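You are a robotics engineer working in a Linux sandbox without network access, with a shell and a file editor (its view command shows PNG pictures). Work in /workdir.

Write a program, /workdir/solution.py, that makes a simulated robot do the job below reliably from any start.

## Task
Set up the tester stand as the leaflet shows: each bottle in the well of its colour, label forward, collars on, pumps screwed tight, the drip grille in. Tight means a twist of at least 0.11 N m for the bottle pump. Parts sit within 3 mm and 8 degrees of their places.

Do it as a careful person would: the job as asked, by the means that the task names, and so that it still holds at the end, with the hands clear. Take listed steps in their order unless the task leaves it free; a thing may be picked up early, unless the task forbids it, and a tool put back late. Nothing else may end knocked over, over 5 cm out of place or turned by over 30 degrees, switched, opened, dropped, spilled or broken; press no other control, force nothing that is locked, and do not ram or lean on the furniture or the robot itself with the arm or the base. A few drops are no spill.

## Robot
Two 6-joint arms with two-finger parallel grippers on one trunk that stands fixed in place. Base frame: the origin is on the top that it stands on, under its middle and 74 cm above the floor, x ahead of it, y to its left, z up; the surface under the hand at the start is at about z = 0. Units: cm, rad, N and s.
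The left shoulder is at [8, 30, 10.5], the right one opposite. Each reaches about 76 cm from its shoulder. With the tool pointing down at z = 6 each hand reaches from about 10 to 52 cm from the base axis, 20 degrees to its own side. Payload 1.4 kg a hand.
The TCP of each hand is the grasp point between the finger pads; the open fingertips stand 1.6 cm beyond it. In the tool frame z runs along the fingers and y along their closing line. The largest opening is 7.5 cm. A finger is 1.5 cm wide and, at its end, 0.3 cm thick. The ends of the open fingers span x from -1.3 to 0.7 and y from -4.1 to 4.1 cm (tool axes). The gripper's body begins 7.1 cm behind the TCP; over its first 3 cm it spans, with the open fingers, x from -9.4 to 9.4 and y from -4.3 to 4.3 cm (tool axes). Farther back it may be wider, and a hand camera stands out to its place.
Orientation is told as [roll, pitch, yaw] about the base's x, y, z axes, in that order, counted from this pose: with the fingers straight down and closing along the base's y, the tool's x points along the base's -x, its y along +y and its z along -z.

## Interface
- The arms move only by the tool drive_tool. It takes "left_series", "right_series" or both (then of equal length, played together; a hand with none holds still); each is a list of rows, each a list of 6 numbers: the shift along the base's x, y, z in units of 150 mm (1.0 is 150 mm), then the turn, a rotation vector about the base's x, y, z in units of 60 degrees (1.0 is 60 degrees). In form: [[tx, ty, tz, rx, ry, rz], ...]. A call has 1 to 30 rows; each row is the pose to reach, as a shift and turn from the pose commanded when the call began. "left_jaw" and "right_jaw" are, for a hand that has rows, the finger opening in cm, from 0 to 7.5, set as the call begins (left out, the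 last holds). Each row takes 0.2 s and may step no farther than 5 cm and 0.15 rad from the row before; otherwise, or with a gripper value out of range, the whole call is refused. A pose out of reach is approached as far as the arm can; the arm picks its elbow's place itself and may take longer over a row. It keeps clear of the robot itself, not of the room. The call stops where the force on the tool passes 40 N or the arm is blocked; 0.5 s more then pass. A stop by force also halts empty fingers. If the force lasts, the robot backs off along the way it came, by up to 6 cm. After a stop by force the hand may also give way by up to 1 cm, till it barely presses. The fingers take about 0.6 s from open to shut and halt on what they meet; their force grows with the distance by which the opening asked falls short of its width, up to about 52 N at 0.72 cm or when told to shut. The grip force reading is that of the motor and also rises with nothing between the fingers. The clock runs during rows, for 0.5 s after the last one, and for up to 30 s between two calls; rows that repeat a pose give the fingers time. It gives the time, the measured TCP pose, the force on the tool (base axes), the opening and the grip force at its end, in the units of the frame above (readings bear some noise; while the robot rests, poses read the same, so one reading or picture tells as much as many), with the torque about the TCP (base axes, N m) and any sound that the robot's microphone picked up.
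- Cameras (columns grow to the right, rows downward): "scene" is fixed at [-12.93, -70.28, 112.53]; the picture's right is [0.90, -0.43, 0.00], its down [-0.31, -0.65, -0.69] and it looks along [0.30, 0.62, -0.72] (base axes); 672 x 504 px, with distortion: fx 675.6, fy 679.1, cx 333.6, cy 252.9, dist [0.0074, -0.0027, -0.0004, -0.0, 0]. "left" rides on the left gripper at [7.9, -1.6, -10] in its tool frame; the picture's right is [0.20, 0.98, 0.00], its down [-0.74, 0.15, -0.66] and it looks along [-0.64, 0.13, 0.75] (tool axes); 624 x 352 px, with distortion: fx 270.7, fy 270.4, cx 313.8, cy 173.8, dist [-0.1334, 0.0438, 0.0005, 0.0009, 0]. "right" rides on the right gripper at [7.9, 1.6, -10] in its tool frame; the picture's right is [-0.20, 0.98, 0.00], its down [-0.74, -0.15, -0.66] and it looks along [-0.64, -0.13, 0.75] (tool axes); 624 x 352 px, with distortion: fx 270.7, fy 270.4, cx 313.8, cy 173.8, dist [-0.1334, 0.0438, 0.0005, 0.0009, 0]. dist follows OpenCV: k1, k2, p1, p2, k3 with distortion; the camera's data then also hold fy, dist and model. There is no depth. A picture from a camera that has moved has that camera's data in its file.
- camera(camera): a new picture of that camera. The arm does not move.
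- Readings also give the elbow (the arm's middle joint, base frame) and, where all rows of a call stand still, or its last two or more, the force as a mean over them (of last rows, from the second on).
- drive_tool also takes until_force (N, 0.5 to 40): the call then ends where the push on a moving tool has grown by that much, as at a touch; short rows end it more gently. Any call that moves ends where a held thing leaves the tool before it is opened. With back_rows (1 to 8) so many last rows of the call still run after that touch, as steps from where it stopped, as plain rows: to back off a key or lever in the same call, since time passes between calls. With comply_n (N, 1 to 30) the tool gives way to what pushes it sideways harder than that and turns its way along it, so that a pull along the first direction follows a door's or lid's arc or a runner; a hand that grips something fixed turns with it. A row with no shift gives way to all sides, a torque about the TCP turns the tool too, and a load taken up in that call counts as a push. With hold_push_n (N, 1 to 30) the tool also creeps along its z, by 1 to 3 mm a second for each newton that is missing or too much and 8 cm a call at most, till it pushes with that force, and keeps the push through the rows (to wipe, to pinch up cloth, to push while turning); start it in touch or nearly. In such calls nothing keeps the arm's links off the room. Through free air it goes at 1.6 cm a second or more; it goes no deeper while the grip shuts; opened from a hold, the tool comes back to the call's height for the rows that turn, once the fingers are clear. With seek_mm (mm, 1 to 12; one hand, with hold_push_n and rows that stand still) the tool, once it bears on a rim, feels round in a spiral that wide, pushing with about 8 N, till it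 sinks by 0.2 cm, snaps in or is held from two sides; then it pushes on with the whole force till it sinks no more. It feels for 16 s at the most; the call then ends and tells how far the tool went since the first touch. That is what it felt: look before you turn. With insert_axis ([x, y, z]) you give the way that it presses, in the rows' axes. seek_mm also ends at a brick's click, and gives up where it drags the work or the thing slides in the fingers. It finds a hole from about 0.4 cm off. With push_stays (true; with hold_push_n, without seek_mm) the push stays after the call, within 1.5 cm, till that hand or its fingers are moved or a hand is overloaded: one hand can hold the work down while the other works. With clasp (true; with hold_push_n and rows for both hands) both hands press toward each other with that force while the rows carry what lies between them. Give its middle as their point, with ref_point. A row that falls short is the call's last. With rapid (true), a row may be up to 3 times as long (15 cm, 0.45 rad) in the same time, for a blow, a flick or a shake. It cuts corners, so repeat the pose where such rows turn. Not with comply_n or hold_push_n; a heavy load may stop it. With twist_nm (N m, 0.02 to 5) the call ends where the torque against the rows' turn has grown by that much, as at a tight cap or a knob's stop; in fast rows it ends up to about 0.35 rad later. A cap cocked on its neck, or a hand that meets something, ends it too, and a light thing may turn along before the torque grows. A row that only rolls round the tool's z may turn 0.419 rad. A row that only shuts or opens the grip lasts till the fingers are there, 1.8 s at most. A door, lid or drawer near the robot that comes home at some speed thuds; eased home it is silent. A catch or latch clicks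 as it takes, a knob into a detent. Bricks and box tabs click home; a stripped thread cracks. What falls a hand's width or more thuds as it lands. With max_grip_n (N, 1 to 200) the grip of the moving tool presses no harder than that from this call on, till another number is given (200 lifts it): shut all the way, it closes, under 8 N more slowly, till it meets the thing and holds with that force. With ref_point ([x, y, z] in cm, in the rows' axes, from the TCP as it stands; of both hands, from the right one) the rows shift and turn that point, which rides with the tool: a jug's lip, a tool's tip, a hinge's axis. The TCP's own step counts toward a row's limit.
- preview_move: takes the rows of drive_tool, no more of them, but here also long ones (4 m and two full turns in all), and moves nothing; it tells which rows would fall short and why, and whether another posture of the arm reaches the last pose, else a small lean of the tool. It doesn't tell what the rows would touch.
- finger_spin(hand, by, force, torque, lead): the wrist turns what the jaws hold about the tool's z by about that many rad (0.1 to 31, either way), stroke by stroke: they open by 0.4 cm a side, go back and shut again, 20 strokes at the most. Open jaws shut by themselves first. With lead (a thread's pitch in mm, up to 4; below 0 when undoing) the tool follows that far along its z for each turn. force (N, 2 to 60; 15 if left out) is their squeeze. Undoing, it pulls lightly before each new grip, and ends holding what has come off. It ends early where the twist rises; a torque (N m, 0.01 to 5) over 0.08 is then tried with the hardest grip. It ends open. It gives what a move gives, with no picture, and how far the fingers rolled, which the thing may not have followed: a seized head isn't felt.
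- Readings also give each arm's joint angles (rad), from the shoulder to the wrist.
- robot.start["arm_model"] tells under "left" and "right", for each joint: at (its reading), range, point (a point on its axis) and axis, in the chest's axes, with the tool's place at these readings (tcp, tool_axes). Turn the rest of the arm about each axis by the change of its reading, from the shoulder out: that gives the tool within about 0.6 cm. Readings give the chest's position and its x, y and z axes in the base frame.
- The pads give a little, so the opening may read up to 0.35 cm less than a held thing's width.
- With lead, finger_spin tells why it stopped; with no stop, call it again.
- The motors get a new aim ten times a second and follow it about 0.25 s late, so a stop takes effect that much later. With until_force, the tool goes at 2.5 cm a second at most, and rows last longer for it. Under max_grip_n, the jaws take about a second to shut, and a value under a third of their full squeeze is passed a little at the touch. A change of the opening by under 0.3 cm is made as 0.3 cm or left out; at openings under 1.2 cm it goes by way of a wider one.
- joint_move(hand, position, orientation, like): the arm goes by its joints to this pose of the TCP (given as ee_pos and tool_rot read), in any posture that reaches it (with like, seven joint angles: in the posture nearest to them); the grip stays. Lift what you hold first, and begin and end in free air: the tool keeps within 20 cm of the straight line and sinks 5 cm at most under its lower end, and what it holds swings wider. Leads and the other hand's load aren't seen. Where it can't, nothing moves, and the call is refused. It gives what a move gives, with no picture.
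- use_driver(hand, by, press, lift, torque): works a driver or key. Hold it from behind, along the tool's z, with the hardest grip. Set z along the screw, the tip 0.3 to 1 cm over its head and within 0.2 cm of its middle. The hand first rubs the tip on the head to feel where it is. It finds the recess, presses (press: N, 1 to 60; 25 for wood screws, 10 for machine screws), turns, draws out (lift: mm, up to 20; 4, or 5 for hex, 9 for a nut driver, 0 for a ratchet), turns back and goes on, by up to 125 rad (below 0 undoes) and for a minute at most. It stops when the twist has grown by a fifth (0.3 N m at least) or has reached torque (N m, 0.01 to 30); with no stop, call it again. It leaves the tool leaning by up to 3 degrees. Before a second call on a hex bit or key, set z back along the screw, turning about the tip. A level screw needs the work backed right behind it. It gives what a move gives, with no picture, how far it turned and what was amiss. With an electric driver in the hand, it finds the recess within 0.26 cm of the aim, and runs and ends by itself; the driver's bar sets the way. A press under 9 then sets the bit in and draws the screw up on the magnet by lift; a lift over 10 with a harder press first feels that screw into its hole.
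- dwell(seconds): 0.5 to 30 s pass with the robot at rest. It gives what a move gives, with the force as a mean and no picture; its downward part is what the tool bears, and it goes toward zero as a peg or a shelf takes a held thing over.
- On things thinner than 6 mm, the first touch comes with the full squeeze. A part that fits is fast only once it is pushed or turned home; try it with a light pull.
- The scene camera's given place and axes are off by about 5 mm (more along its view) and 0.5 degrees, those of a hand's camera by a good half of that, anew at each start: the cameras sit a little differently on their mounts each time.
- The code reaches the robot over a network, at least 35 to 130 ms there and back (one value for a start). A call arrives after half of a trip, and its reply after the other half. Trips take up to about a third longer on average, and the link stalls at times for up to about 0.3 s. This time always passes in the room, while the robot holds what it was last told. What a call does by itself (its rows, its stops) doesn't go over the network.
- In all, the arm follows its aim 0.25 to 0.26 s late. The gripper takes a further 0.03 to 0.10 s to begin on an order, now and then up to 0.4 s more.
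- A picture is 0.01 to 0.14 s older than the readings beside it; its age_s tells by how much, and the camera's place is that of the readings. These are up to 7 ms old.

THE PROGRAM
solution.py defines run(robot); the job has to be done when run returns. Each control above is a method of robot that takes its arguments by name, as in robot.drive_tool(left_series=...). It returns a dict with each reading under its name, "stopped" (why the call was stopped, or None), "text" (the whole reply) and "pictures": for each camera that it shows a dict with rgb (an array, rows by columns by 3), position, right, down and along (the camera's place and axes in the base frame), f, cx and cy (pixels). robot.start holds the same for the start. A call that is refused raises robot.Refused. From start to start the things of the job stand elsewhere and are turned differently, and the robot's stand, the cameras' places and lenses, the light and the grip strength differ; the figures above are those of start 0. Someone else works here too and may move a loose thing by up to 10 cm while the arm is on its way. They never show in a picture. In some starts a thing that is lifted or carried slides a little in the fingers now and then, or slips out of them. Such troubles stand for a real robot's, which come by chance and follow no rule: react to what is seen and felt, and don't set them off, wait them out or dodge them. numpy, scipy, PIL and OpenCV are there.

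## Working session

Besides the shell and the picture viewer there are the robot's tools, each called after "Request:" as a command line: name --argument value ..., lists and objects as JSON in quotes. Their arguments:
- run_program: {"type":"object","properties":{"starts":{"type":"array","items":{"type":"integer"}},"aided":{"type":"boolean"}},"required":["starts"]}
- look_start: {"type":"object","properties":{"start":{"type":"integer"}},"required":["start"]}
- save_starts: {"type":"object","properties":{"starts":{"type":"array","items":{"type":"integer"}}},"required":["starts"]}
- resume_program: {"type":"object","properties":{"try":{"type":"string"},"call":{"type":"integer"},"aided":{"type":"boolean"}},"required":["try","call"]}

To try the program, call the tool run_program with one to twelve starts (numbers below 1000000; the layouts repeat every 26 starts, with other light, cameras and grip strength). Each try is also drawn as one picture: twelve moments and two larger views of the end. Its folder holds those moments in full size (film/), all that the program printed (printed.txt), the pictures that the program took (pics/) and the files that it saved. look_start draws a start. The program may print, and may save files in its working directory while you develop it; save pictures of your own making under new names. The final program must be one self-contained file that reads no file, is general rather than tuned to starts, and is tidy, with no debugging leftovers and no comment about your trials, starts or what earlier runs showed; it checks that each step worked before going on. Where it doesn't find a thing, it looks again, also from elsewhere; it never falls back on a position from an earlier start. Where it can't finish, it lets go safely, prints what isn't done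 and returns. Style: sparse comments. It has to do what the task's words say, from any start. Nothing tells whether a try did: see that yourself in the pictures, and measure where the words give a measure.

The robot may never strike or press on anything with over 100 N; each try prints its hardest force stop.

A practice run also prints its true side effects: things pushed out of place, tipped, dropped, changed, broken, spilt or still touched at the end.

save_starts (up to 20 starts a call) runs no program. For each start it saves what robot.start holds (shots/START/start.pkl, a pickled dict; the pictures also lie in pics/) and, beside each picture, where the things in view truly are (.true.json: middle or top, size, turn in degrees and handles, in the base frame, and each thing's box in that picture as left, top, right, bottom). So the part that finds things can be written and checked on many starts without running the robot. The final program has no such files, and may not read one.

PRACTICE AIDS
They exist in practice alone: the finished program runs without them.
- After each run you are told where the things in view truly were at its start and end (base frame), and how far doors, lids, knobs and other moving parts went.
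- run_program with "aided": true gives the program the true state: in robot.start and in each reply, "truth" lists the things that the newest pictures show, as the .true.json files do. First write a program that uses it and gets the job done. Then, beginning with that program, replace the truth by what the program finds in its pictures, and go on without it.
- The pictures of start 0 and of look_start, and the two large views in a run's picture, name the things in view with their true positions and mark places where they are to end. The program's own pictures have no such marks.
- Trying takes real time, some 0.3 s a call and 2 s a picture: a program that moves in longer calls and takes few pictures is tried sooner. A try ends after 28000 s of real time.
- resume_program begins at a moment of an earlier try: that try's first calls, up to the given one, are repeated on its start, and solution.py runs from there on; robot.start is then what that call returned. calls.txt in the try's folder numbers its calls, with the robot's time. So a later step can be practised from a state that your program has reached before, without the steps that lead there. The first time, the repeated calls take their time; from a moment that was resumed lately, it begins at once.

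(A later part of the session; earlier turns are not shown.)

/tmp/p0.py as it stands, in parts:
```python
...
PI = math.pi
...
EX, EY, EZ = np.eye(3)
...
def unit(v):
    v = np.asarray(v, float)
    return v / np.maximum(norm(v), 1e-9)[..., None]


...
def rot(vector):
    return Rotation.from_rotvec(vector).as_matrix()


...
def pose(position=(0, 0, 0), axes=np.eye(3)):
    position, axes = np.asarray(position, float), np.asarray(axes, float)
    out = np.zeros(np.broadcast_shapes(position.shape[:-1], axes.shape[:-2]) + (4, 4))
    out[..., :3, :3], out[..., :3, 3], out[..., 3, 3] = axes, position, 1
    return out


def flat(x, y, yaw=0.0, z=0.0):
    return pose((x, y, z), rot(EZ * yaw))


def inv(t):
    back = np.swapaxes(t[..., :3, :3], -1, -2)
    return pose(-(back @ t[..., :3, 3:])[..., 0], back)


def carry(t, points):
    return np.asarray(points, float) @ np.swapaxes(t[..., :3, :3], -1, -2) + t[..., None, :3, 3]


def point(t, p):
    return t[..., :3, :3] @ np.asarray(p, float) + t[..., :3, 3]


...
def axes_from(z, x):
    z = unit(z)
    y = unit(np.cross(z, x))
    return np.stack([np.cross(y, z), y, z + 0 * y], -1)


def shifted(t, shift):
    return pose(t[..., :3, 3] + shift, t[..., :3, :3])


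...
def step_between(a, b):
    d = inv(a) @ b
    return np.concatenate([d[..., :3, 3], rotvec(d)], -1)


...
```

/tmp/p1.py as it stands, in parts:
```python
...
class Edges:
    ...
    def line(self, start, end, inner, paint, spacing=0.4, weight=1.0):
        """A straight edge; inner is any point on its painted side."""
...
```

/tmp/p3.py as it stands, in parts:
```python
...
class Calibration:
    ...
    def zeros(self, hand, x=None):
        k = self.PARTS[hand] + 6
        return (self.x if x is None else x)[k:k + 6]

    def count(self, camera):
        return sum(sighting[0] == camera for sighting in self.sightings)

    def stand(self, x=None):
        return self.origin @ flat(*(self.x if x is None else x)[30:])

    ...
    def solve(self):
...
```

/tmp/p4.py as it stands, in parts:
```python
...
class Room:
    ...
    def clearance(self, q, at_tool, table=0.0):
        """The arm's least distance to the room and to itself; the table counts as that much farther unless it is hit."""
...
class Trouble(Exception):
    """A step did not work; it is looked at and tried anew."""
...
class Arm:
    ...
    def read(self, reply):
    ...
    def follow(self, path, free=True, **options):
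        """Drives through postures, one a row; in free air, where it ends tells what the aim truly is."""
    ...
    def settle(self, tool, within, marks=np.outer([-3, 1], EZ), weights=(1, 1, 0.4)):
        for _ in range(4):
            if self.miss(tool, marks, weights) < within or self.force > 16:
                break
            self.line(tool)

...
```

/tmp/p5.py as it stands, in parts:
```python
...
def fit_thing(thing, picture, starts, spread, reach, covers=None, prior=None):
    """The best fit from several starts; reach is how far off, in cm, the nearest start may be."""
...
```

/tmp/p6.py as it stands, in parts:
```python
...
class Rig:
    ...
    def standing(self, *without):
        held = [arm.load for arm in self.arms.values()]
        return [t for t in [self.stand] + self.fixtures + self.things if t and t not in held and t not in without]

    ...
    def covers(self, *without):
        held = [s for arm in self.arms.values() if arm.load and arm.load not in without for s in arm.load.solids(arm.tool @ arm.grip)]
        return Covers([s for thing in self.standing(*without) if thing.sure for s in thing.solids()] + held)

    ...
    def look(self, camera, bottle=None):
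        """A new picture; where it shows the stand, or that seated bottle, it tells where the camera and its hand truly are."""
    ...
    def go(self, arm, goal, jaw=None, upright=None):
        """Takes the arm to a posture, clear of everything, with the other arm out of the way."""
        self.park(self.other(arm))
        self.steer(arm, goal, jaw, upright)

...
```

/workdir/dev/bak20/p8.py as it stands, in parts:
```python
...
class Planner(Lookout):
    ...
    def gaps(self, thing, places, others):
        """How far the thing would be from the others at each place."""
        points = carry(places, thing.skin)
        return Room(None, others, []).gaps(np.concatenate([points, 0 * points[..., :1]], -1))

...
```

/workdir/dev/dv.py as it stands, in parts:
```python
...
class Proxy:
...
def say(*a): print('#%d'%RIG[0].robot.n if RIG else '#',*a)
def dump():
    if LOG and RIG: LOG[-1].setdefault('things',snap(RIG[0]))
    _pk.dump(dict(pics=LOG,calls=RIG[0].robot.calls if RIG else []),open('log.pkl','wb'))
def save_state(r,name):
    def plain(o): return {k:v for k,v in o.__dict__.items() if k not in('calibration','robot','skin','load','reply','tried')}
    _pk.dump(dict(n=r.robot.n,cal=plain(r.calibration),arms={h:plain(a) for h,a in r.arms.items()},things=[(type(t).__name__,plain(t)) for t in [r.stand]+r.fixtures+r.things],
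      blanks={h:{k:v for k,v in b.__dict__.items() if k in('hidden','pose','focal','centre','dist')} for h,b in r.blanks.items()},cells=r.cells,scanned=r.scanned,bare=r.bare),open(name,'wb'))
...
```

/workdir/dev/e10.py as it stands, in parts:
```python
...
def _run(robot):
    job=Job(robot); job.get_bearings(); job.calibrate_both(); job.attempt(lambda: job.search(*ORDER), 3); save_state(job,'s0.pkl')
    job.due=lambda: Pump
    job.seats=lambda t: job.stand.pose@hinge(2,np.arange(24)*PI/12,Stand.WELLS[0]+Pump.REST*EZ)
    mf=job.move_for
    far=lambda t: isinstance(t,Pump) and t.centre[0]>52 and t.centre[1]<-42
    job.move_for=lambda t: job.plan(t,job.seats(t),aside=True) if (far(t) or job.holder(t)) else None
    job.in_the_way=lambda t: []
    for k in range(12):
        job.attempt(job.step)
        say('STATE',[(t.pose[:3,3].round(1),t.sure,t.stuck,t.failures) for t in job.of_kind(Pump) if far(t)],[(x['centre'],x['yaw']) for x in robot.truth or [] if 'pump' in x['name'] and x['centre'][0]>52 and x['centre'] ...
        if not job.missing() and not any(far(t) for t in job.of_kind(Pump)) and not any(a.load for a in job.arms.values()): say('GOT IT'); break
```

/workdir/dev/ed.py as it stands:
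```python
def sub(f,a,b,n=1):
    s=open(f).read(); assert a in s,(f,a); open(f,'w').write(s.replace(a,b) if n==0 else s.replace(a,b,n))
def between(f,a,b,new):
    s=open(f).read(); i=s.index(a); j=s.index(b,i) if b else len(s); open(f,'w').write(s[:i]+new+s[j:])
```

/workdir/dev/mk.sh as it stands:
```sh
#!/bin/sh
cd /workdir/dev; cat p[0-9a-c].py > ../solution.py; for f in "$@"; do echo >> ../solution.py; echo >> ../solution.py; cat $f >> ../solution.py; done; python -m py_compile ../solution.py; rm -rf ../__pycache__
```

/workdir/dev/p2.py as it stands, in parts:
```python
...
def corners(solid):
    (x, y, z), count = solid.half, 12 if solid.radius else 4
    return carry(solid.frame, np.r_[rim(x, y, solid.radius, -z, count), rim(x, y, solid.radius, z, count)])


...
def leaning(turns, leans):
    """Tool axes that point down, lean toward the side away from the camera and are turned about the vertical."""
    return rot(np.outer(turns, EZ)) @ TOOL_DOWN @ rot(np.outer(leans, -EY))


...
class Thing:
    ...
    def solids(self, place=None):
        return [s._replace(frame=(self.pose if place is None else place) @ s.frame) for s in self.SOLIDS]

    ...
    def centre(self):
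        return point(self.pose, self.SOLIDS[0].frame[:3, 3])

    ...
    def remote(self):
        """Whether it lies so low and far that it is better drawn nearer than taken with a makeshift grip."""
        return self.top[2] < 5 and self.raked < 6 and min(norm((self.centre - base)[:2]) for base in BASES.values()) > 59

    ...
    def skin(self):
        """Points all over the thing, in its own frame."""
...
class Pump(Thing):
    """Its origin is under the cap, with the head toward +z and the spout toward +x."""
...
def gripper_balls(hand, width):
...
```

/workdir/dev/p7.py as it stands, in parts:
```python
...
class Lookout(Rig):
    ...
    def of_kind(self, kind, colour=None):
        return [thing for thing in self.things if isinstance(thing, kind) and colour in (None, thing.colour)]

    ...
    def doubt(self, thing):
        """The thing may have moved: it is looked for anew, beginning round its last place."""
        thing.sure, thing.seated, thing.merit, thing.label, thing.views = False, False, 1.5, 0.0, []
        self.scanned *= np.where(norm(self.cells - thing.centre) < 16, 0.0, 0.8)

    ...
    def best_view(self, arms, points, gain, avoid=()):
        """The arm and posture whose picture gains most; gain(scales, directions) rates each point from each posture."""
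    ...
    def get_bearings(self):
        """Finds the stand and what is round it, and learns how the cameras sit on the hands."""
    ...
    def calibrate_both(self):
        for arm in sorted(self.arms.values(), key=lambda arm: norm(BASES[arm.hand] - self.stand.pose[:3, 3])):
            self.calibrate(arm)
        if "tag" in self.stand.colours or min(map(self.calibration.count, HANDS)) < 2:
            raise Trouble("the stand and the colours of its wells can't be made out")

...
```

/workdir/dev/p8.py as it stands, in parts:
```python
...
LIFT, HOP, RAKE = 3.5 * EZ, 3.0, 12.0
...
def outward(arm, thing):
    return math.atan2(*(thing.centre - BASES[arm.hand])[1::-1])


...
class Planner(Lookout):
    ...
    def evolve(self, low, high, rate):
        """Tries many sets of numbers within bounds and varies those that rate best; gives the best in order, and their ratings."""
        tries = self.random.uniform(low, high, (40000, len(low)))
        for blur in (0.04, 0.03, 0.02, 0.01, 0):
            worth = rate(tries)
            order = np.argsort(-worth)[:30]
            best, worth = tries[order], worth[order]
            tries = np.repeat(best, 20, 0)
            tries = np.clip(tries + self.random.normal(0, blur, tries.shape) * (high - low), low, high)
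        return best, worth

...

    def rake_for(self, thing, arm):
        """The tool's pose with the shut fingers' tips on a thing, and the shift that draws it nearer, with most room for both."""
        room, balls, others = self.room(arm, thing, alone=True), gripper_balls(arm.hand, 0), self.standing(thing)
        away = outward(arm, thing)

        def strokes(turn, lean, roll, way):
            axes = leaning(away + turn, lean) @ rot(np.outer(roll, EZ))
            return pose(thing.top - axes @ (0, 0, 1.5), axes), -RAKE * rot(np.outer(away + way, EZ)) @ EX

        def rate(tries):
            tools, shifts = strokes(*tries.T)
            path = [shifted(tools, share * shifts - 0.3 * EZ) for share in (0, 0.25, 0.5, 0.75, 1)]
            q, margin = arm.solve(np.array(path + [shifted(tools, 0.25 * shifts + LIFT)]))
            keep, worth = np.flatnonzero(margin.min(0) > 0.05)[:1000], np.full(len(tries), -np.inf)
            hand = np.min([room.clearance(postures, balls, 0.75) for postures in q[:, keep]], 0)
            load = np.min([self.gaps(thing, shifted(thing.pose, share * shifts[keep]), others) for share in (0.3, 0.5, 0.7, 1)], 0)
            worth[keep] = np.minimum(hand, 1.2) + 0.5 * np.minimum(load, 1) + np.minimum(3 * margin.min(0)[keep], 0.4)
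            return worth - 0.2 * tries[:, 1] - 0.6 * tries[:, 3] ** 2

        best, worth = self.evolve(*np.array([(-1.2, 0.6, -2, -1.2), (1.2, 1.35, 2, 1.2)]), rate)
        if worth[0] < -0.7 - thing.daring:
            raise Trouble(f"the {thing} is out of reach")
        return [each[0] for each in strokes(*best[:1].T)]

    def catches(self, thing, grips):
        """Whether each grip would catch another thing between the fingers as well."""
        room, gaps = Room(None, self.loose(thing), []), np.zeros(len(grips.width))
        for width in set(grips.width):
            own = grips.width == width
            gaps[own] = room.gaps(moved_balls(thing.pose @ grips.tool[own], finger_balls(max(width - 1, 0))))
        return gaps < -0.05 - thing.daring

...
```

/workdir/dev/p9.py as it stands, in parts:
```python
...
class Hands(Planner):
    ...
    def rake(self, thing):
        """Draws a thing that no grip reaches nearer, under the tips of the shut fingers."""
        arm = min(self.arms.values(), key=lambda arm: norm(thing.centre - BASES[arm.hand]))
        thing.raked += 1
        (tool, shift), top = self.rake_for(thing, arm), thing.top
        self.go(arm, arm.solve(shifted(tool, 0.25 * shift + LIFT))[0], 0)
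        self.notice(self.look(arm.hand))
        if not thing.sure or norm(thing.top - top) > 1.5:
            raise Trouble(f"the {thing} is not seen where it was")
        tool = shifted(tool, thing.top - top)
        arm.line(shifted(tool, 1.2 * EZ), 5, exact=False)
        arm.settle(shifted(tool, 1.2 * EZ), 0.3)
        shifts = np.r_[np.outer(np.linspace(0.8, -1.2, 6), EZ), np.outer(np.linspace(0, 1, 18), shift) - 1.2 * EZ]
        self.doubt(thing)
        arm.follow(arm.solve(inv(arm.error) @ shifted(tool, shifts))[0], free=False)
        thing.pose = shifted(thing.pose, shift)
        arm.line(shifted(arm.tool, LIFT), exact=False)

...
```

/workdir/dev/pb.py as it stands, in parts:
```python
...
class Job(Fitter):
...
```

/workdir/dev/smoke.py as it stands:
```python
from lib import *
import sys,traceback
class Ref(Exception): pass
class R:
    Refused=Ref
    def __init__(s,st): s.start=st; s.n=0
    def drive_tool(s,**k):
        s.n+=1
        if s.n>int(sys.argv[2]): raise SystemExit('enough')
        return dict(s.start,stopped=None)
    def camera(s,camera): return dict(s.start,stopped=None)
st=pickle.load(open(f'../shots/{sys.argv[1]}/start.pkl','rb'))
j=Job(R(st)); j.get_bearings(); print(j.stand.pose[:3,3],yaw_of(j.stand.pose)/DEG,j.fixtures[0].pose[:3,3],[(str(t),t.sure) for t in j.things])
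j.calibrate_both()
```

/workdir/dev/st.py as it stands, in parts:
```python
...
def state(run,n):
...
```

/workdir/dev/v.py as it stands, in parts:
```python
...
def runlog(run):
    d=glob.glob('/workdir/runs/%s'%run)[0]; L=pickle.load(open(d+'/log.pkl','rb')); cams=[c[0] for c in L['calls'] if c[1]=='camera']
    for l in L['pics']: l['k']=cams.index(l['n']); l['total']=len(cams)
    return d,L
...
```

```bash
cd /workdir/dev; cat > /tmp/e.py <<'E'
from v import *
for run,ns in (('031_start13',range(117,124)),('031_start1027',None)):
    d,L=runlog(run)
    if ns is None:
        import re; n=int(re.findall(r'#(\d+) RAKE',open(d+'/out.txt').read())[0]); ns=range(n+1,n+8)
    for c in L['calls']:
        if c[0] in ns and c[1]=='drive_tool': print(c[0],c[3]['time'],c[3]['right_ee_pos'],c[3]['right_tool_rot'],c[3]['right_contact_force'],c[3]['right_gripper_width'],c[3]['stopped'])
E
PYTHONPATH=.:$PYTHONPATH python /tmp/e.py; python v.py 031_start13 1.0 118 170 186 226
```

```text
117 306.3 [67.05, -46.88, 15.13] [0.531, -0.894, -0.564] [-4.2, 2.7, -1.4] 0.0 None
118 310.3 [67.84, -51.92, 6.77] [1.136, 0.3, -1.361] [-2.1, 0.8, 0.3] 0.0 None
120 312.2 [70.96, -50.39, 6.41] [1.194, 0.252, -1.347] [-3.7, 2.0, 0.7] 0.0 None
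121 313.2 [71.05, -50.45, 6.09] [1.187, 0.253, -1.353] [-2.8, 1.4, 0.8] 0.0 None
122 319.0 [60.36, -55.52, 4.27] [1.188, 0.244, -1.344] [3.4, -3.4, -1.3] 0.0 None
123 320.4 [60.66, -55.62, 9.0] [1.201, 0.227, -1.339] [-0.1, 0.0, -1.5] 0.0 None
70 176.3 [67.33, -47.28, 15.5] [0.512, -0.918, -0.571] [-0.6, 0.0, 0.5] 0.0 None
71 180.3 [68.05, -52.02, 6.88] [1.136, 0.284, -1.395] [-0.2, 0.5, 1.4] 0.0 None
73 182.2 [71.38, -50.68, 5.94] [1.166, 0.253, -1.386] [-4.9, 3.0, -0.2] 0.0 None
74 187.9 [60.74, -55.9, 4.12] [1.18, 0.237, -1.368] [3.8, -2.8, 0.0] 0.0 None
75 189.3 [60.92, -55.79, 8.51] [1.189, 0.227, -1.363] [0.3, -0.5, -2.1] 0.0 None
76 192.5 [24.68, -48.08, 21.34] [0.017, -0.338, -0.819] [0.6, -0.3, 1.6] 0.0 None
```

View /tmp/a.png

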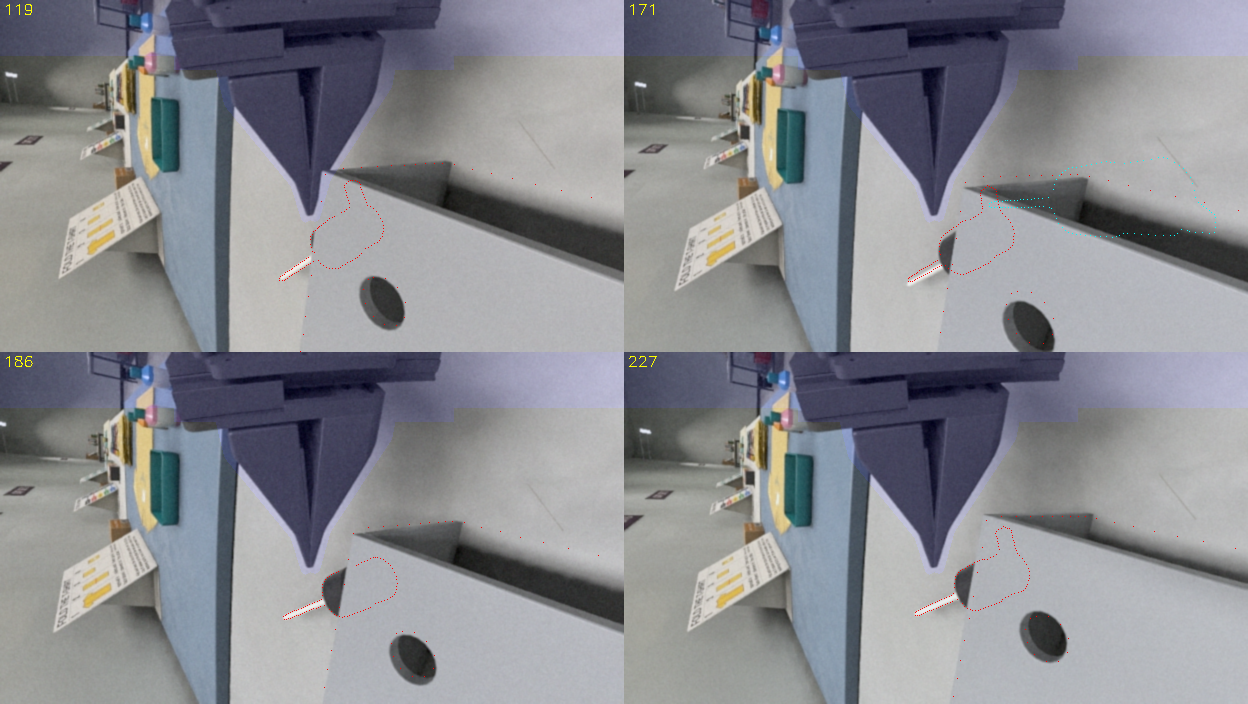

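```bash
cd /workdir/dev; cat > e11.py <<'E'
import sys as _sys, io as _io

def run(robot):
    out=_sys.stdout; _sys.stdout=buf=_io.StringIO(); t0=_time.time(); c0=_time.process_time(); p=Proxy(robot)
    try: _run(p)
    except Exception: print('CRASH',_tb.format_exc()[-900:])
    _sys.stdout=out; s=buf.getvalue(); open('out.txt','w').write(s)
    print(s.strip().split('\n')[-1][:200],'troubles',s.count('TROUBLE'),'crash',s.count('CRASH'),'t %d wall %d cpu %d'%(p.t,_time.time()-t0,_time.process_time()-c0))
    dump()
def _run(robot):
    job=Job(robot); job.get_bearings(); job.calibrate_both(); save_state(job,'s0.pkl'); arm=job.arms['right']
    W=job.stand.pose@inv(flat(42.95,-16.45,-PI/4))
    t=Pump(W@pose((73.7,-49.3,1.6),axes_from(np.array([-1,-.07,-.07]),np.array([.08,-.95,-.28])))); t.sure=True; t.merit=5
    job.things=[x for x in job.things if not(isinstance(x,Pump) and x.centre[0]>58)]+[t]
    cam=pose((53,-53,19),axes_from(unit(t.centre-(53,-53,19)),-EY))
    def tr(): return [(x['centre'],x['yaw'],x['tilt']) for x in robot.truth or [] if 'pump' in x['name'] and x['centre'][0]>52 and x['centre'][1]<-40]
    def see():
        marks=carry(t.pose,t.skin[::5]*1.15)+.4*EZ
        a,q=job.best_view([arm],marks,lambda s,d:np.minimum(s,14)**2)
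        job.go(arm,q,7.5); p=job.look('right'); f=fit_thing(t,p,[t.pose,shifted(t.pose,(-2,-1,0)),shifted(t.pose,(-4,-2,0))],t.SPREAD,1.5,job.covers(t))
        if f.quality>.4: t.pose=f.pose
        say('SEE q%.2f'%f.quality,t.centre.round(1),t.pose[:3,2].round(2),tr())
    see(); see()
    V=[(3.0,0,0,'axis'),(2.0,1.8,0,'axis'),(3.5,1.8,0,'plan'),(2.0,-1.0,2.0,'axis'),(4,0,2.0,'plan')]
    if robot.start['right_ee_pos'][0]*100%2<1: V=V[::-1]
    for depth,beyond,op,way in V:
        keep=t.pose; t.pose=keep@pose(-beyond*EZ)
        try: tool,shift=job.rake_for(t,arm)
        except Trouble as e: say(e,beyond); t.pose=keep; continue
        t.pose=keep
        if way=='axis': shift=12*unit(keep[:3,2]*(1,1,0))
        tool=shifted(tool,op/2*tool[:3,1]*np.sign(tool[2,1]))
        say('VARIANT',depth,beyond,op,way,tool[:3,2].round(2),tool[:3,0].round(2))
        try:
            job.go(arm,arm.solve(shifted(tool,.25*shift+LIFT))[0],op); job.look('right')
            arm.line(shifted(tool,1.2*EZ),5,exact=False); arm.settle(shifted(tool,1.2*EZ),.3); job.look('right'); say('  above',step_between(pose(tool[:3,3]),pose(arm.tool[:3,3]))[:3].round(2),arm.reply['right_contact_force'],tr())
            for part in (np.outer(np.linspace(.8,-depth,8),EZ),)+tuple(np.outer(np.linspace(a,a+.1,4)[1:],shift)-depth*EZ for a in (0,.1,.2)):
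                arm.follow(arm.solve(inv(arm.error)@shifted(tool,part))[0],free=False); job.look('right')
                say('  at',(arm.tool-tool)[:3,3].round(2),arm.reply['right_contact_force'],tr())
            arm.line(shifted(arm.tool,LIFT),exact=False)
        except Trouble as e: say('TROUBLE',e)
        see()
E
grep -n "def axes_from" -A6 p0.py; ./mk.sh dv.py e11.py
```

```text
79:def axes_from(z, x):
80-    z = unit(z)
81-    y = unit(np.cross(z, x))
82-    return np.stack([np.cross(y, z), y, z + 0 * y], -1)
83-
84-
85-def shifted(t, shift):
```

Request:
run_program --starts '[13,1027]' --aided true

```text
start 13: the program ran to its end; ended at 219 s after 114 calls; force stops 0; side effects: none; picture: runs/032_start13/film.png
truly, at the start (base frame, cm): blue tester bottle middle [15.1, 18.5, 5.7], turned -103.0 degrees; tester collar middle [12.4, 8.6, 0.5], turned 168.0 degrees; orange tester bottle middle [27.2, -5.0, 5.7], turned 94.0 degrees; tester collar middle [41.2, 7.1, 0.5], turned -138.0 degrees; green tester bottle middle [20.9, -0.3, 5.7], turned 174.0 degrees; tester collar middle [46.4, -5.1, 0.5], turned -24.0 degrees; pink tester bottle middle [34.8, 17.0, 5.7], turned -167.0 degrees; tester collar middle [32.4, -34.7, 0.5], turned 123.0 degrees; drip grille middle [15.3, -23.6, 0.7], turned 133.0 degrees; bottle pump middle [37.7, -39.4, 1.5], turned 65.0 degrees; bottle pump middle [54.4, 1.1, 2.2], turned -139.0 degrees; bottle pump middle [46.9, -30.7, 1.5], turned 25.0 degrees; sealed cotton pads carton middle [29.0, 46.0, 4.5], turned -44.0 degrees; leaflet middle [64.0, 5.3, 13.3], turned -49.0 degrees
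truly, at the end (base frame, cm): blue tester bottle middle [15.1, 18.5, 5.7], turned -103.0 degrees; tester collar middle [12.4, 8.6, 0.5], turned 168.0 degrees; orange tester bottle middle [27.2, -5.0, 5.7], turned 94.0 degrees; tester collar middle [41.2, 7.1, 0.5], turned -138.0 degrees; green tester bottle middle [20.9, -0.3, 5.7], turned 174.0 degrees; tester collar middle [46.4, -5.1, 0.5], turned -24.0 degrees; pink tester bottle middle [34.8, 17.0, 5.7], turned -167.0 degrees; tester collar middle [32.4, -34.7, 0.5], turned 123.0 degrees; drip grille middle [15.3, -23.6, 0.7], turned 133.0 degrees; bottle pump middle [37.7, -39.4, 1.5], turned 65.0 degrees; bottle pump middle [54.4, 1.1, 2.2], turned -139.0 degrees; bottle pump middle [70.8, -52.1, 1.3], turned -106.0 degrees; bottle pump middle [46.9, -30.7, 1.5], turned 25.0 degrees; sealed cotton pads carton middle [29.0, 46.0, 4.5], turned -44.0 degrees
#114 SEE q0.81 [ 67.9 -52.2   1.6] [-0.96  0.28 -0.04] [([70.8, -52.1, 1.3], -106.0, 90)] troubles 0 crash 0 t 219 wall 203 cpu 27

start 1027: the program ran to its end; ended at 205 s after 89 calls; force stops 3, the hardest at 40 N; side effects: none; picture: runs/032_start1027/film.png
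truly, at the start (base frame, cm): blue tester bottle middle [15.1, 18.5, 5.7], turned -103.0 degrees; tester collar middle [12.4, 8.6, 0.5], turned 168.0 degrees; orange tester bottle middle [27.2, -5.0, 5.7], turned 94.0 degrees; tester collar middle [41.2, 7.1, 0.5], turned -138.0 degrees; green tester bottle middle [20.9, -0.3, 5.7], turned 174.0 degrees; tester collar middle [46.4, -5.1, 0.5], turned -24.0 degrees; pink tester bottle middle [34.8, 17.0, 5.7], turned -167.0 degrees; tester collar middle [32.4, -34.7, 0.5], turned 123.0 degrees; drip grille middle [15.3, -23.6, 0.7], turned 133.0 degrees; bottle pump middle [37.7, -39.4, 1.5], turned 65.0 degrees; bottle pump middle [54.4, 1.1, 2.2], turned -139.0 degrees; bottle pump middle [46.9, -30.7, 1.5], turned 25.0 degrees; sealed cotton pads carton middle [29.0, 46.0, 4.5], turned -44.0 degrees; leaflet middle [64.0, 5.3, 13.3], turned -49.0 degrees
truly, at the end (base frame, cm): blue tester bottle middle [15.1, 18.5, 5.7], turned -103.0 degrees; tester collar middle [12.4, 8.6, 0.5], turned 168.0 degrees; orange tester bottle middle [27.2, -5.0, 5.7], turned 94.0 degrees; tester collar middle [41.2, 7.1, 0.5], turned -138.0 degrees; green tester bottle middle [20.9, -0.3, 5.7], turned 174.0 degrees; tester collar middle [46.4, -5.1, 0.5], turned -24.0 degrees; pink tester bottle middle [34.8, 17.0, 5.7], turned -167.0 degrees; tester collar middle [32.4, -34.7, 0.5], turned 123.0 degrees; drip grille middle [15.3, -23.6, 0.7], turned 133.0 degrees; bottle pump middle [37.7, -39.4, 1.5], turned 65.0 degrees; bottle pump middle [54.4, 1.1, 2.2], turned -139.0 degrees; bottle pump middle [78.1, -44.9, 1.6], turned 77.0 degrees; bottle pump middle [46.9, -30.7, 1.5], turned 25.0 degrees; sealed cotton pads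 carton middle [29.0, 46.0, 4.5], turned -44.0 degrees
#89 SEE q0.00 [ 72.  -50.5   1.8] [-1.   -0.06 -0.08] [([78.1, -44.9, 1.6], 77.0, 90)] troubles 4 crash 0 t 205 wall 172 cpu 25
```

```bash
cd /workdir/dev; cat ../runs/032_*/out.txt | cut -c1-170
```

```text
#34 SEE q0.86 [ 72.  -50.6   1.6] [-1.   -0.05 -0.07] [([75.0, -49.7, 1.5], -96.0, 93)]
#36 SEE q0.84 [ 72.1 -50.7   1.6] [-1.   -0.05 -0.08] [([75.0, -49.7, 1.5], -96.0, 93)]
#36 VARIANT 4 0 2.0 plan [ 0.87  0.28 -0.4 ] [-0.19  0.95  0.25]
#39 TROUBLE the right arm can't reach so far
#42 SEE q0.87 [ 72.  -50.5   1.8] [-1.   -0.06 -0.08] [([75.0, -49.7, 1.5], -96.0, 93)]
#42 VARIANT 2.0 -1.0 2.0 axis [ 0.86  0.33 -0.39] [-0.24  0.94  0.25]
#46   above [-0.03 -0.02  1.41] [-1.7, -0.1, 1.0] [([75.0, -49.9, 1.4], -90.0, 91)]
#48   at [0.18 0.22 0.08] [1.8, -0.9, 4.1] [([75.4, -49.1, 1.6], 93.0, 90)]
#50   at [-0.83  0.21  0.29] [4.7, -2.4, 0.6] [([75.2, -49.1, 1.9], 159.0, 95)]
#52   at [-1.96 -0.05  0.48] [4.3, -2.3, 0.1] [([74.2, -49.6, 3.6], -173.0, 115)]
#54   at [-3.13 -0.22  0.34] [3.8, -2.7, 0.3] [([72.6, -49.9, 4.9], -171.0, 137)]
#58 SEE q0.00 [ 72.  -50.5   1.8] [-1.   -0.06 -0.08] [([78.1, -44.9, 1.6], 77.0, 90)]
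#58 VARIANT 3.5 1.8 0 plan [ 0.91  0.24 -0.33] [-0.16  0.95  0.25]
#66 TROUBLE the right arm was stopped: stopped in row 4 (right hand): the force on the tool passed its limit at 40 N (the readings are from after the stop); the commanded
#69 SEE q0.00 [ 72.  -50.5   1.8] [-1.   -0.06 -0.08] [([78.1, -44.9, 1.6], 77.0, 90)]
#69 VARIANT 2.0 1.8 0 axis [ 0.9   0.23 -0.36] [-0.16  0.96  0.22]
#74   above [0.09 0.05 0.77] [-5.1, 2.4, 0.7] [([78.1, -44.9, 1.6], 77.0, 90)]
#75 TROUBLE the right arm was stopped: stopped in row 5 (right hand): the force on the tool passed its limit at 40 N (the readings are from after the stop); the commanded
#78 SEE q0.00 [ 72.  -50.5   1.8] [-1.   -0.06 -0.08] [([78.1, -44.9, 1.6], 77.0, 90)]
#78 VARIANT 3.0 0 0 axis [ 0.87  0.28 -0.4 ] [-0.19  0.95  0.25]
#86 TROUBLE the right arm was stopped: stopped in row 5 (right hand): the force on the tool passed its limit at 40 N (the readings are from after the stop); the commanded
#89 SEE q0.00 [ 72.  -50.5   1.8] [-1.   -0.06 -0.08] [([78.1, -44.9, 1.6], 77.0, 90)]
#33 SEE q0.82 [ 71.8 -50.6   1.6] [-1.   -0.05 -0.07] [([75.0, -49.7, 1.5], -96.0, 93)]
#35 SEE q0.82 [ 71.8 -51.    1.7] [-1.   -0.04 -0.07] [([75.0, -49.7, 1.5], -96.0, 93)]
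#35 VARIANT 3.0 0 0 axis [ 0.87  0.29 -0.4 ] [-0.2   0.95  0.26]
#40   above [-0.07 -0.14  1.27] [-4.9, 2.0, -0.2] [([75.0, -49.7, 1.5], -96.0, 93)]
#42   at [ 0.62 -0.01 -0.12] [-4.1, 0.6, 5.5] []
#44   at [-0.35 -0.32  0.29] [5.7, -2.9, 0.8] []
#46   at [-1.74 -0.31 -0.26] [2.5, -1.7, 0.1] []
#48   at [-2.69 -0.58 -0.11] [4.6, -3.6, 0.9] []
#51 SEE q0.87 [ 71.8 -51.1   1.7] [-0.99  0.12 -0.02] [([74.8, -50.6, 1.3], -96.0, 90)]
#51 VARIANT 2.0 1.8 0 axis [ 0.9   0.2  -0.39] [-0.11  0.96  0.25]
#55   above [0.08 0.01 1.4 ] [-4.6, 0.8, 0.8] [([74.8, -50.6, 1.3], -96.0, 90)]
#57   at [ 0.14 -0.42 -0.25] [0.2, -0.4, 2.8] []
#59   at [-0.8  -0.01  0.19] [4.1, -1.6, -0.4] []
#61   at [-1.99  0.3   0.27] [5.4, -3.0, 0.4] []
#63   at [-3.19  0.01  0.33] [5.0, -2.4, -0.2] []
#66 SEE q0.94 [ 69.8 -50.7   1.5] [-0.99  0.13 -0.03] [([72.7, -50.2, 1.3], -96.0, 90)]
#66 VARIANT 3.5 1.8 0 plan [ 0.87  0.29 -0.41] [-0.2   0.95  0.25]
#70   above [0.21 0.01 1.47] [-3.6, 1.1, 1.3] [([72.7, -50.2, 1.3], -96.0, 90)]
#72   at [ 0.24 -0.22 -0.31] [-4.0, 1.7, 6.1] []
#74   at [-0.18 -0.84  0.  ] [5.2, -2.2, 0.6] []
#76   at [-0.88 -1.28 -0.  ] [4.8, -2.1, 1.0] []
#78   at [-1.86 -2.03  0.  ] [6.1, -2.3, 1.0] [([71.2, -51.5, 1.0], -95.0, 85)]
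#82 SEE q0.97 [ 68.4 -51.8   1.4] [-0.96  0.27 -0.02] [([71.2, -51.6, 1.2], -103.0, 89)]
#82 VARIANT 2.0 -1.0 2.0 axis [ 0.86  0.45 -0.26] [-0.47  0.88 -0.02]
#88   above [ 0.01 -0.31  0.84] [4.9, -3.8, -1.4] [([71.3, -51.5, 1.4], -112.0, 92)]
#90   at [-0.03  0.15  0.33] [-2.1, -1.0, 7.0] [([71.5, -51.3, 1.4], -102.0, 90)]
#92   at [-0.85  0.09  0.54] [4.7, -4.4, 1.6] [([71.4, -51.4, 1.5], -115.0, 93)]
#94   at [-1.61  0.4   0.41] [6.8, -4.9, 2.1] [([71.3, -51.6, 1.5], -117.0, 93)]
#96   at [-2.07  0.13  0.39] [9.6, -4.7, 2.0] [([71.1, -51.8, 1.5], -116.0, 94)]
#99 SEE q0.95 [ 68.6 -52.1   1.5] [-0.96  0.29 -0.03] [([71.2, -51.9, 1.3], -106.0, 90)]
#99 VARIANT 4 0 2.0 plan [ 0.88  0.35 -0.32] [-0.38  0.93 -0.02]
#103   above [ 0.14 -0.06  1.76] [-4.9, 2.1, 0.0] [([71.2, -51.9, 1.3], -106.0, 90)]
#105   at [ 0.4  -0.19  0.36] [-6.4, 2.8, 6.4] [([71.4, -51.9, 1.0], -77.0, 80)]
#107   at [-0.36 -0.24  0.53] [5.2, -1.9, 2.7] [([71.2, -51.8, 1.4], -113.0, 92)]
#109   at [-1.09 -0.76  0.55] [6.5, -1.6, 2.5] [([71.0, -52.0, 1.3], -106.0, 91)]
#111   at [-2.66 -1.95 -0.2 ] [2.6, -3.8, 1.7] [([70.8, -52.1, 1.3], -106.0, 90)]
#114 SEE q0.81 [ 67.9 -52.2   1.6] [-0.96  0.28 -0.04] [([70.8, -52.1, 1.3], -106.0, 90)]
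```

```bash
cd /workdir/dev; cat > /tmp/e.py <<'E'
from ed import *
between('p8.py','''    def rake_for(self''','''    def catches(self''','''    def rake_for(self, thing, arm):
        """The tool's pose with the shut fingers' tips just over a thing's far edge, and the shift that draws it nearer."""
        room, balls, others = self.room(arm, thing, alone=True), gripper_balls(arm.hand, 0), self.standing(thing)
        away, outline = outward(arm, thing), corners(thing.solids()[0]) - thing.centre

        def strokes(turn, lean, roll, way, past):
            axes, back = leaning(away + turn, lean) @ rot(np.outer(roll, EZ)), rot(np.outer(away + way, EZ)) @ EX
            edge = np.quantile(back @ outline.T, 0.75, axis=1)
            return pose(thing.top + (edge + past)[:, None] * back - axes @ (0, 0, 1.5), axes), -RAKE * back

        def rate(tries):
            tools, shifts = strokes(*tries.T)
            path = [shifted(tools, share * shifts - 0.5 * EZ) for share in (0, 0.25, 0.5, 0.75, 1)]
            q, margin = arm.solve(np.array(path + [shifted(tools, 0.25 * shifts + LIFT), shifted(tools, -1.3 * EZ)]))
            keep, worth = np.flatnonzero(margin.min(0) > 0.05)[:1000], np.full(len(tries), -np.inf)
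            hand = np.min([room.clearance(postures, balls, 0.75) for postures in q[:-1, keep]], 0)
            load = np.min([self.gaps(thing, shifted(thing.pose, share * shifts[keep]), others) for share in (0.3, 0.5, 0.7, 1)], 0)
            worth[keep] = np.minimum(hand, 1) + 0.5 * np.minimum(load, 0.8) + np.minimum(3 * margin.min(0)[keep], 0.3)
            return worth - 1.5 * tries[:, 1] - 0.6 * tries[:, 3] ** 2 + 0.8 * tries[:, 4]

        best, worth = self.evolve(*np.array([(-1.2, 0.6, -2, -1.2, 0), (1.2, 1.3, 2, 1.2, 0.9)]), rate)
        if worth[0] < -1.9 - thing.daring:
            raise Trouble(f"the {thing} is out of reach")
        return [each[0] for each in strokes(*best[:1].T)]

''')
between('p9.py','''        arm.line(shifted(tool, 1.2 * EZ), 5, exact=False)''','''        thing.pose = shifted(thing.pose, shift)''','''        arm.line(shifted(tool, EZ), 5, exact=False)
        shares = np.r_[np.zeros(6), np.linspace(0, 1, 22)]
        depths = np.r_[np.linspace(-0.6, 1.3, 6), np.linspace(1.5, 2.1, 3), np.full(19, 2.1)]
        self.doubt(thing)
        arm.follow(arm.solve(inv(arm.error) @ shifted(tool, np.outer(shares, shift) - np.outer(depths, EZ)))[0], free=False)
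''')
sub('p2.py','self.raked < 6','self.raked < 5')
sub('e10.py',"    job.in_the_way=lambda t: []\n","    job.in_the_way=lambda t: []\n    job.confirm=lambda *a: False\n")
E
PYTHONPATH=.:$PYTHONPATH python /tmp/e.py; cat > /tmp/f.py <<'E'
from st import *
r,d,L,l=state('030_start1053',560)
t=[t for t in r.of_kind(Pump) if t.pose[0,3]>68][0]; a=r.arms['right']
ev=r.evolve
def e2(*k):
    b,w=ev(*k); print('  ',b[0].round(2),w[0].round(2)); return b,w
r.evolve=e2
P=t.pose
for dx in (0,0,.5,1,1.5,-2):
    t.pose=shifted(P,dx*EX)
    try: T,s=r.rake_for(t,a)
    except Trouble as e: print(dx,e); continue
    print(dx,(point(T,1.5*EZ)-t.top).round(2),T[:3,2].round(2),T[:3,0].round(2),s.round(1))
    room=r.room(a,t,alone=True); q,m=a.solve(shifted(T,np.outer(np.linspace(0,1,7),s))); print('  ',room.clearance(q,gripper_balls('right',0),.75).round(2),m.round(2),r.gaps(t,shifted(t.pose,np.outer(np.linspace(0,1,7),s)),r.standing(t)).round(2))
E
PYTHONPATH=.:$PYTHONPATH python /tmp/f.py
```

```text
   [0.6  1.21 1.8  0.75 0.71] -1.41
0 [1.37 0.64 0.  ] [ 0.9   0.27 -0.35] [-0.2   0.96  0.21] [-10.9  -5.1  -0. ]
   [-0.4   0.11  0.47  1.04  1.04  1.04  1.04] [0.07 0.13 0.17 0.2  0.23 0.25 0.27] [0.41 1.36 0.78 0.74 1.19 1.95 3.23]
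   [0.61 1.19 1.79 0.74 0.47] -1.45
0 [1.15 0.52 0.  ] [ 0.89  0.27 -0.37] [-0.2   0.96  0.21] [-10.9  -5.   -0. ]
   [-0.25  0.34  0.71  1.29  1.29  1.29  1.29] [0.06 0.13 0.17 0.2  0.23 0.25 0.27] [0.41 1.35 0.74 0.71 1.11 1.85 3.16]
   [0.59 1.19 1.79 0.8  0.41] -1.79
0.5 [1.05 0.56 0.  ] [ 0.9   0.25 -0.37] [-0.19  0.96  0.2 ] [-10.6  -5.6  -0. ]
   [-0.47  0.25  0.45  1.3   1.3   1.3   1.3 ] [0.06 0.12 0.16 0.19 0.22 0.24 0.26] [0.53 1.47 1.32 0.9  1.75 2.56 3.44]
   [0.4  1.06 1.55 0.68 0.85] -1.87
1 [1.55 0.61 0.  ] [ 0.87  0.08 -0.49] [-0.1   0.99 -0.01] [-11.2  -4.4  -0. ]
   [-1.1  -0.98 -0.22 -0.19  0.08  1.3   2.4 ] [0.06 0.13 0.18 0.22 0.25 0.28 0.3 ] [0.85 1.21 1.23 0.48 0.97 1.65 2.29]
   [0.51 1.2  1.86 0.67 0.78] -1.64
1.5 [1.49 0.57 0.  ] [ 0.91  0.19 -0.37] [-0.09  0.96  0.27] [-11.2  -4.3  -0. ]
   [-0.78 -0.54  0.29  0.75  0.75  0.75  0.75] [0.07 0.14 0.18 0.22 0.25 0.28 0.3 ] [0.65 0.96 1.55 0.78 0.91 1.44 2.06]
   [0.68 1.16 1.83 0.62 0.56] -1.15
-2 [1.35 0.41 0.  ] [ 0.86  0.33 -0.4 ] [-0.25  0.94  0.23] [-11.5  -3.5  -0. ]
   [0.35 0.35 0.56 0.45 0.58 1.32 1.32] [0.06 0.13 0.18 0.21 0.24 0.27 0.29] [ 0.59 -0.22 -0.33 -0.07  0.33  2.04  2.6 ]
```

```bash
cd /workdir/dev; cat > /tmp/e.py <<'E'
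from ed import *
sub('p8.py','''            worth[keep] = np.minimum(hand, 1) + 0.5 * np.minimum(load, 0.8) + np.minimum(3 * margin.min(0)[keep], 0.3)
''','''            worth[keep] = np.interp(hand, (-9, 0.2, 1), (-18, 0.4, 0.8)) + np.minimum(load, 0.7) + np.minimum(3 * margin.min(0)[keep], 0.3)
''')
sub('p8.py','worth[0] < -1.9 - thing.daring','worth[0] < -2 - 2 * thing.daring')
sub('p8.py','for blur in (0.04, 0.03, 0.02, 0.01, 0):','for blur in (0.05, 0.04, 0.03, 0.02, 0.015, 0.01, 0):')
E
PYTHONPATH=.:$PYTHONPATH python /tmp/e.py; PYTHONPATH=.:$PYTHONPATH python /tmp/f.py;  ./mk.sh dv.py e10.py; timeout 500 python smoke.py 39 22 2>&1 | tail -1
```

```text
   [0.61 1.17 1.8  0.72 0.03] -1.06
0 [0.77 0.33 0.  ] [ 0.88  0.27 -0.39] [-0.2   0.96  0.21] [-11.   -4.7  -0. ]
   [0.08 0.57 1.08 1.39 1.39 1.39 1.39] [0.05 0.12 0.17 0.2  0.23 0.25 0.27] [0.41 1.32 0.66 0.66 0.94 1.65 3.02]
   [0.61 1.18 1.79 0.73 0.4 ] -1.27
0 [1.1  0.49 0.  ] [ 0.89  0.27 -0.38] [-0.2   0.96  0.2 ] [-11.   -4.9  -0. ]
   [-0.17  0.38  0.76  1.4   1.4   1.4   1.4 ] [0.05 0.12 0.16 0.2  0.23 0.25 0.27] [0.41 1.34 0.72 0.69 1.05 1.79 3.12]
   [0.6  1.19 1.8  0.78 0.12] -1.57
0.5 [0.8  0.41 0.  ] [ 0.89  0.27 -0.37] [-0.2   0.96  0.21] [-10.7  -5.4  -0. ]
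   [-0.18  0.32  0.71  1.22  1.22  1.22  1.22] [0.05 0.12 0.16 0.19 0.22 0.24 0.25] [0.53 1.45 1.26 0.81 1.62 2.4  3.3 ]
   [0.52 1.16 1.74 0.71 0.8 ] -2.09
1 the pump is out of reach
   [0.52 1.19 1.88 0.68 0.76] -2.07
1.5 the pump is out of reach
   [0.65 1.12 1.77 0.64 0.76] -1.0
-2 [1.51 0.5  0.  ] [ 0.85  0.29 -0.43] [-0.24  0.96  0.17] [-11.4  -3.8  -0. ]
   [0.21 0.21 0.5  0.57 0.67 2.09 2.22] [0.05 0.13 0.17 0.21 0.24 0.27 0.29] [ 0.59 -0.17 -0.24  0.    0.42  2.23  2.88]
enough
```

```bash
cd /workdir/dev; cat > /tmp/e.py <<'E'
from ed import *
sub('p8.py','def strokes(turn, lean, roll, way, past):','def strokes(turn, lean, roll, way):')
sub('p8.py','''            edge = np.quantile(back @ outline.T, 0.75, axis=1)
            return pose(thing.top + (edge + past)[:, None] * back - axes @ (0, 0, 1.5), axes), -RAKE * back
''','''            past = np.quantile(back @ outline.T, 0.75, axis=1, keepdims=True) + 0.8
            return pose(thing.top + past * back - axes @ (0, 0, 1.5), axes), -RAKE * back
''')
sub('p8.py',' + 0.8 * tries[:, 4]','')
sub('p8.py','(-1.2, 0.6, -2, -1.2, 0), (1.2, 1.3, 2, 1.2, 0.9)','(-1.2, 0.6, -2, -1.2), (1.2, 1.3, 2, 1.2)')
sub('p8.py','worth[0] < -2 - 2 * thing.daring','worth[0] < -2.8 - 2 * thing.daring')
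E
PYTHONPATH=.:$PYTHONPATH python /tmp/e.py; PYTHONPATH=.:$PYTHONPATH python /tmp/f.py;  ./mk.sh dv.py e10.py; timeout 500 python smoke.py 39 22 2>&1 | tail -1
```

```text
   [0.61 1.21 1.81 0.69] -2.04
0 [1.5  0.59 0.  ] [ 0.9   0.27 -0.35] [-0.21  0.95  0.22] [-11.2  -4.4  -0. ]
   [-0.34  0.19  0.5   0.93  0.93  0.93  0.93] [0.05 0.13 0.17 0.21 0.24 0.26 0.28] [0.41 1.28 0.56 0.6  0.74 1.4  2.87]
   [0.61 1.21 1.79 0.74] -2.06
0 [1.45 0.66 0.  ] [ 0.9   0.27 -0.35] [-0.21  0.96  0.21] [-10.9  -5.   -0. ]
   [-0.4   0.13  0.45  1.11  1.11  1.11  1.11] [0.06 0.12 0.17 0.2  0.23 0.25 0.27] [0.41 1.35 0.75 0.72 1.13 1.88 3.18]
   [0.6  1.24 1.81 0.79] -2.78
0.5 [1.4  0.73 0.  ] [ 0.9   0.27 -0.33] [-0.2   0.95  0.23] [-10.6  -5.6  -0. ]
   [-0.5  -0.08 -0.08 -0.08 -0.08 -0.08 -0.08] [0.05 0.12 0.16 0.19 0.22 0.24 0.26] [0.53 1.47 1.31 0.88 1.72 2.53 3.42]
   [0.53 1.17 1.79 0.73] -2.74
1 [1.46 0.65 0.  ] [ 0.9   0.2  -0.39] [-0.13  0.97  0.2 ] [-11.   -4.9  -0. ]
   [-0.76  0.02  0.51  0.81  1.55  1.55  1.55] [0.05 0.12 0.17 0.2  0.23 0.26 0.28] [0.85 1.25 1.41 0.74 1.28 2.01 2.71]
   [0.53 1.19 1.89 0.72] -2.68
1.5 [1.47 0.65 0.  ] [ 0.91  0.2  -0.37] [-0.1   0.95  0.29] [-11.   -4.8  -0. ]
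   [-0.68 -0.45 -0.17 -0.17 -0.17 -0.17 -0.17] [0.05 0.12 0.17 0.21 0.24 0.26 0.28] [0.65 1.03 1.74 1.06 1.31 1.85 2.57]
   [0.66 1.15 1.8  0.64] -1.6
-2 [1.55 0.51 0.  ] [ 0.86  0.3  -0.41] [-0.23  0.95  0.21] [-11.4  -3.7  -0. ]
   [0.24 0.23 0.51 0.56 0.64 1.67 1.67] [0.07 0.14 0.18 0.22 0.25 0.27 0.29] [ 0.59 -0.18 -0.25 -0.01  0.41  2.21  2.84]
enough
```

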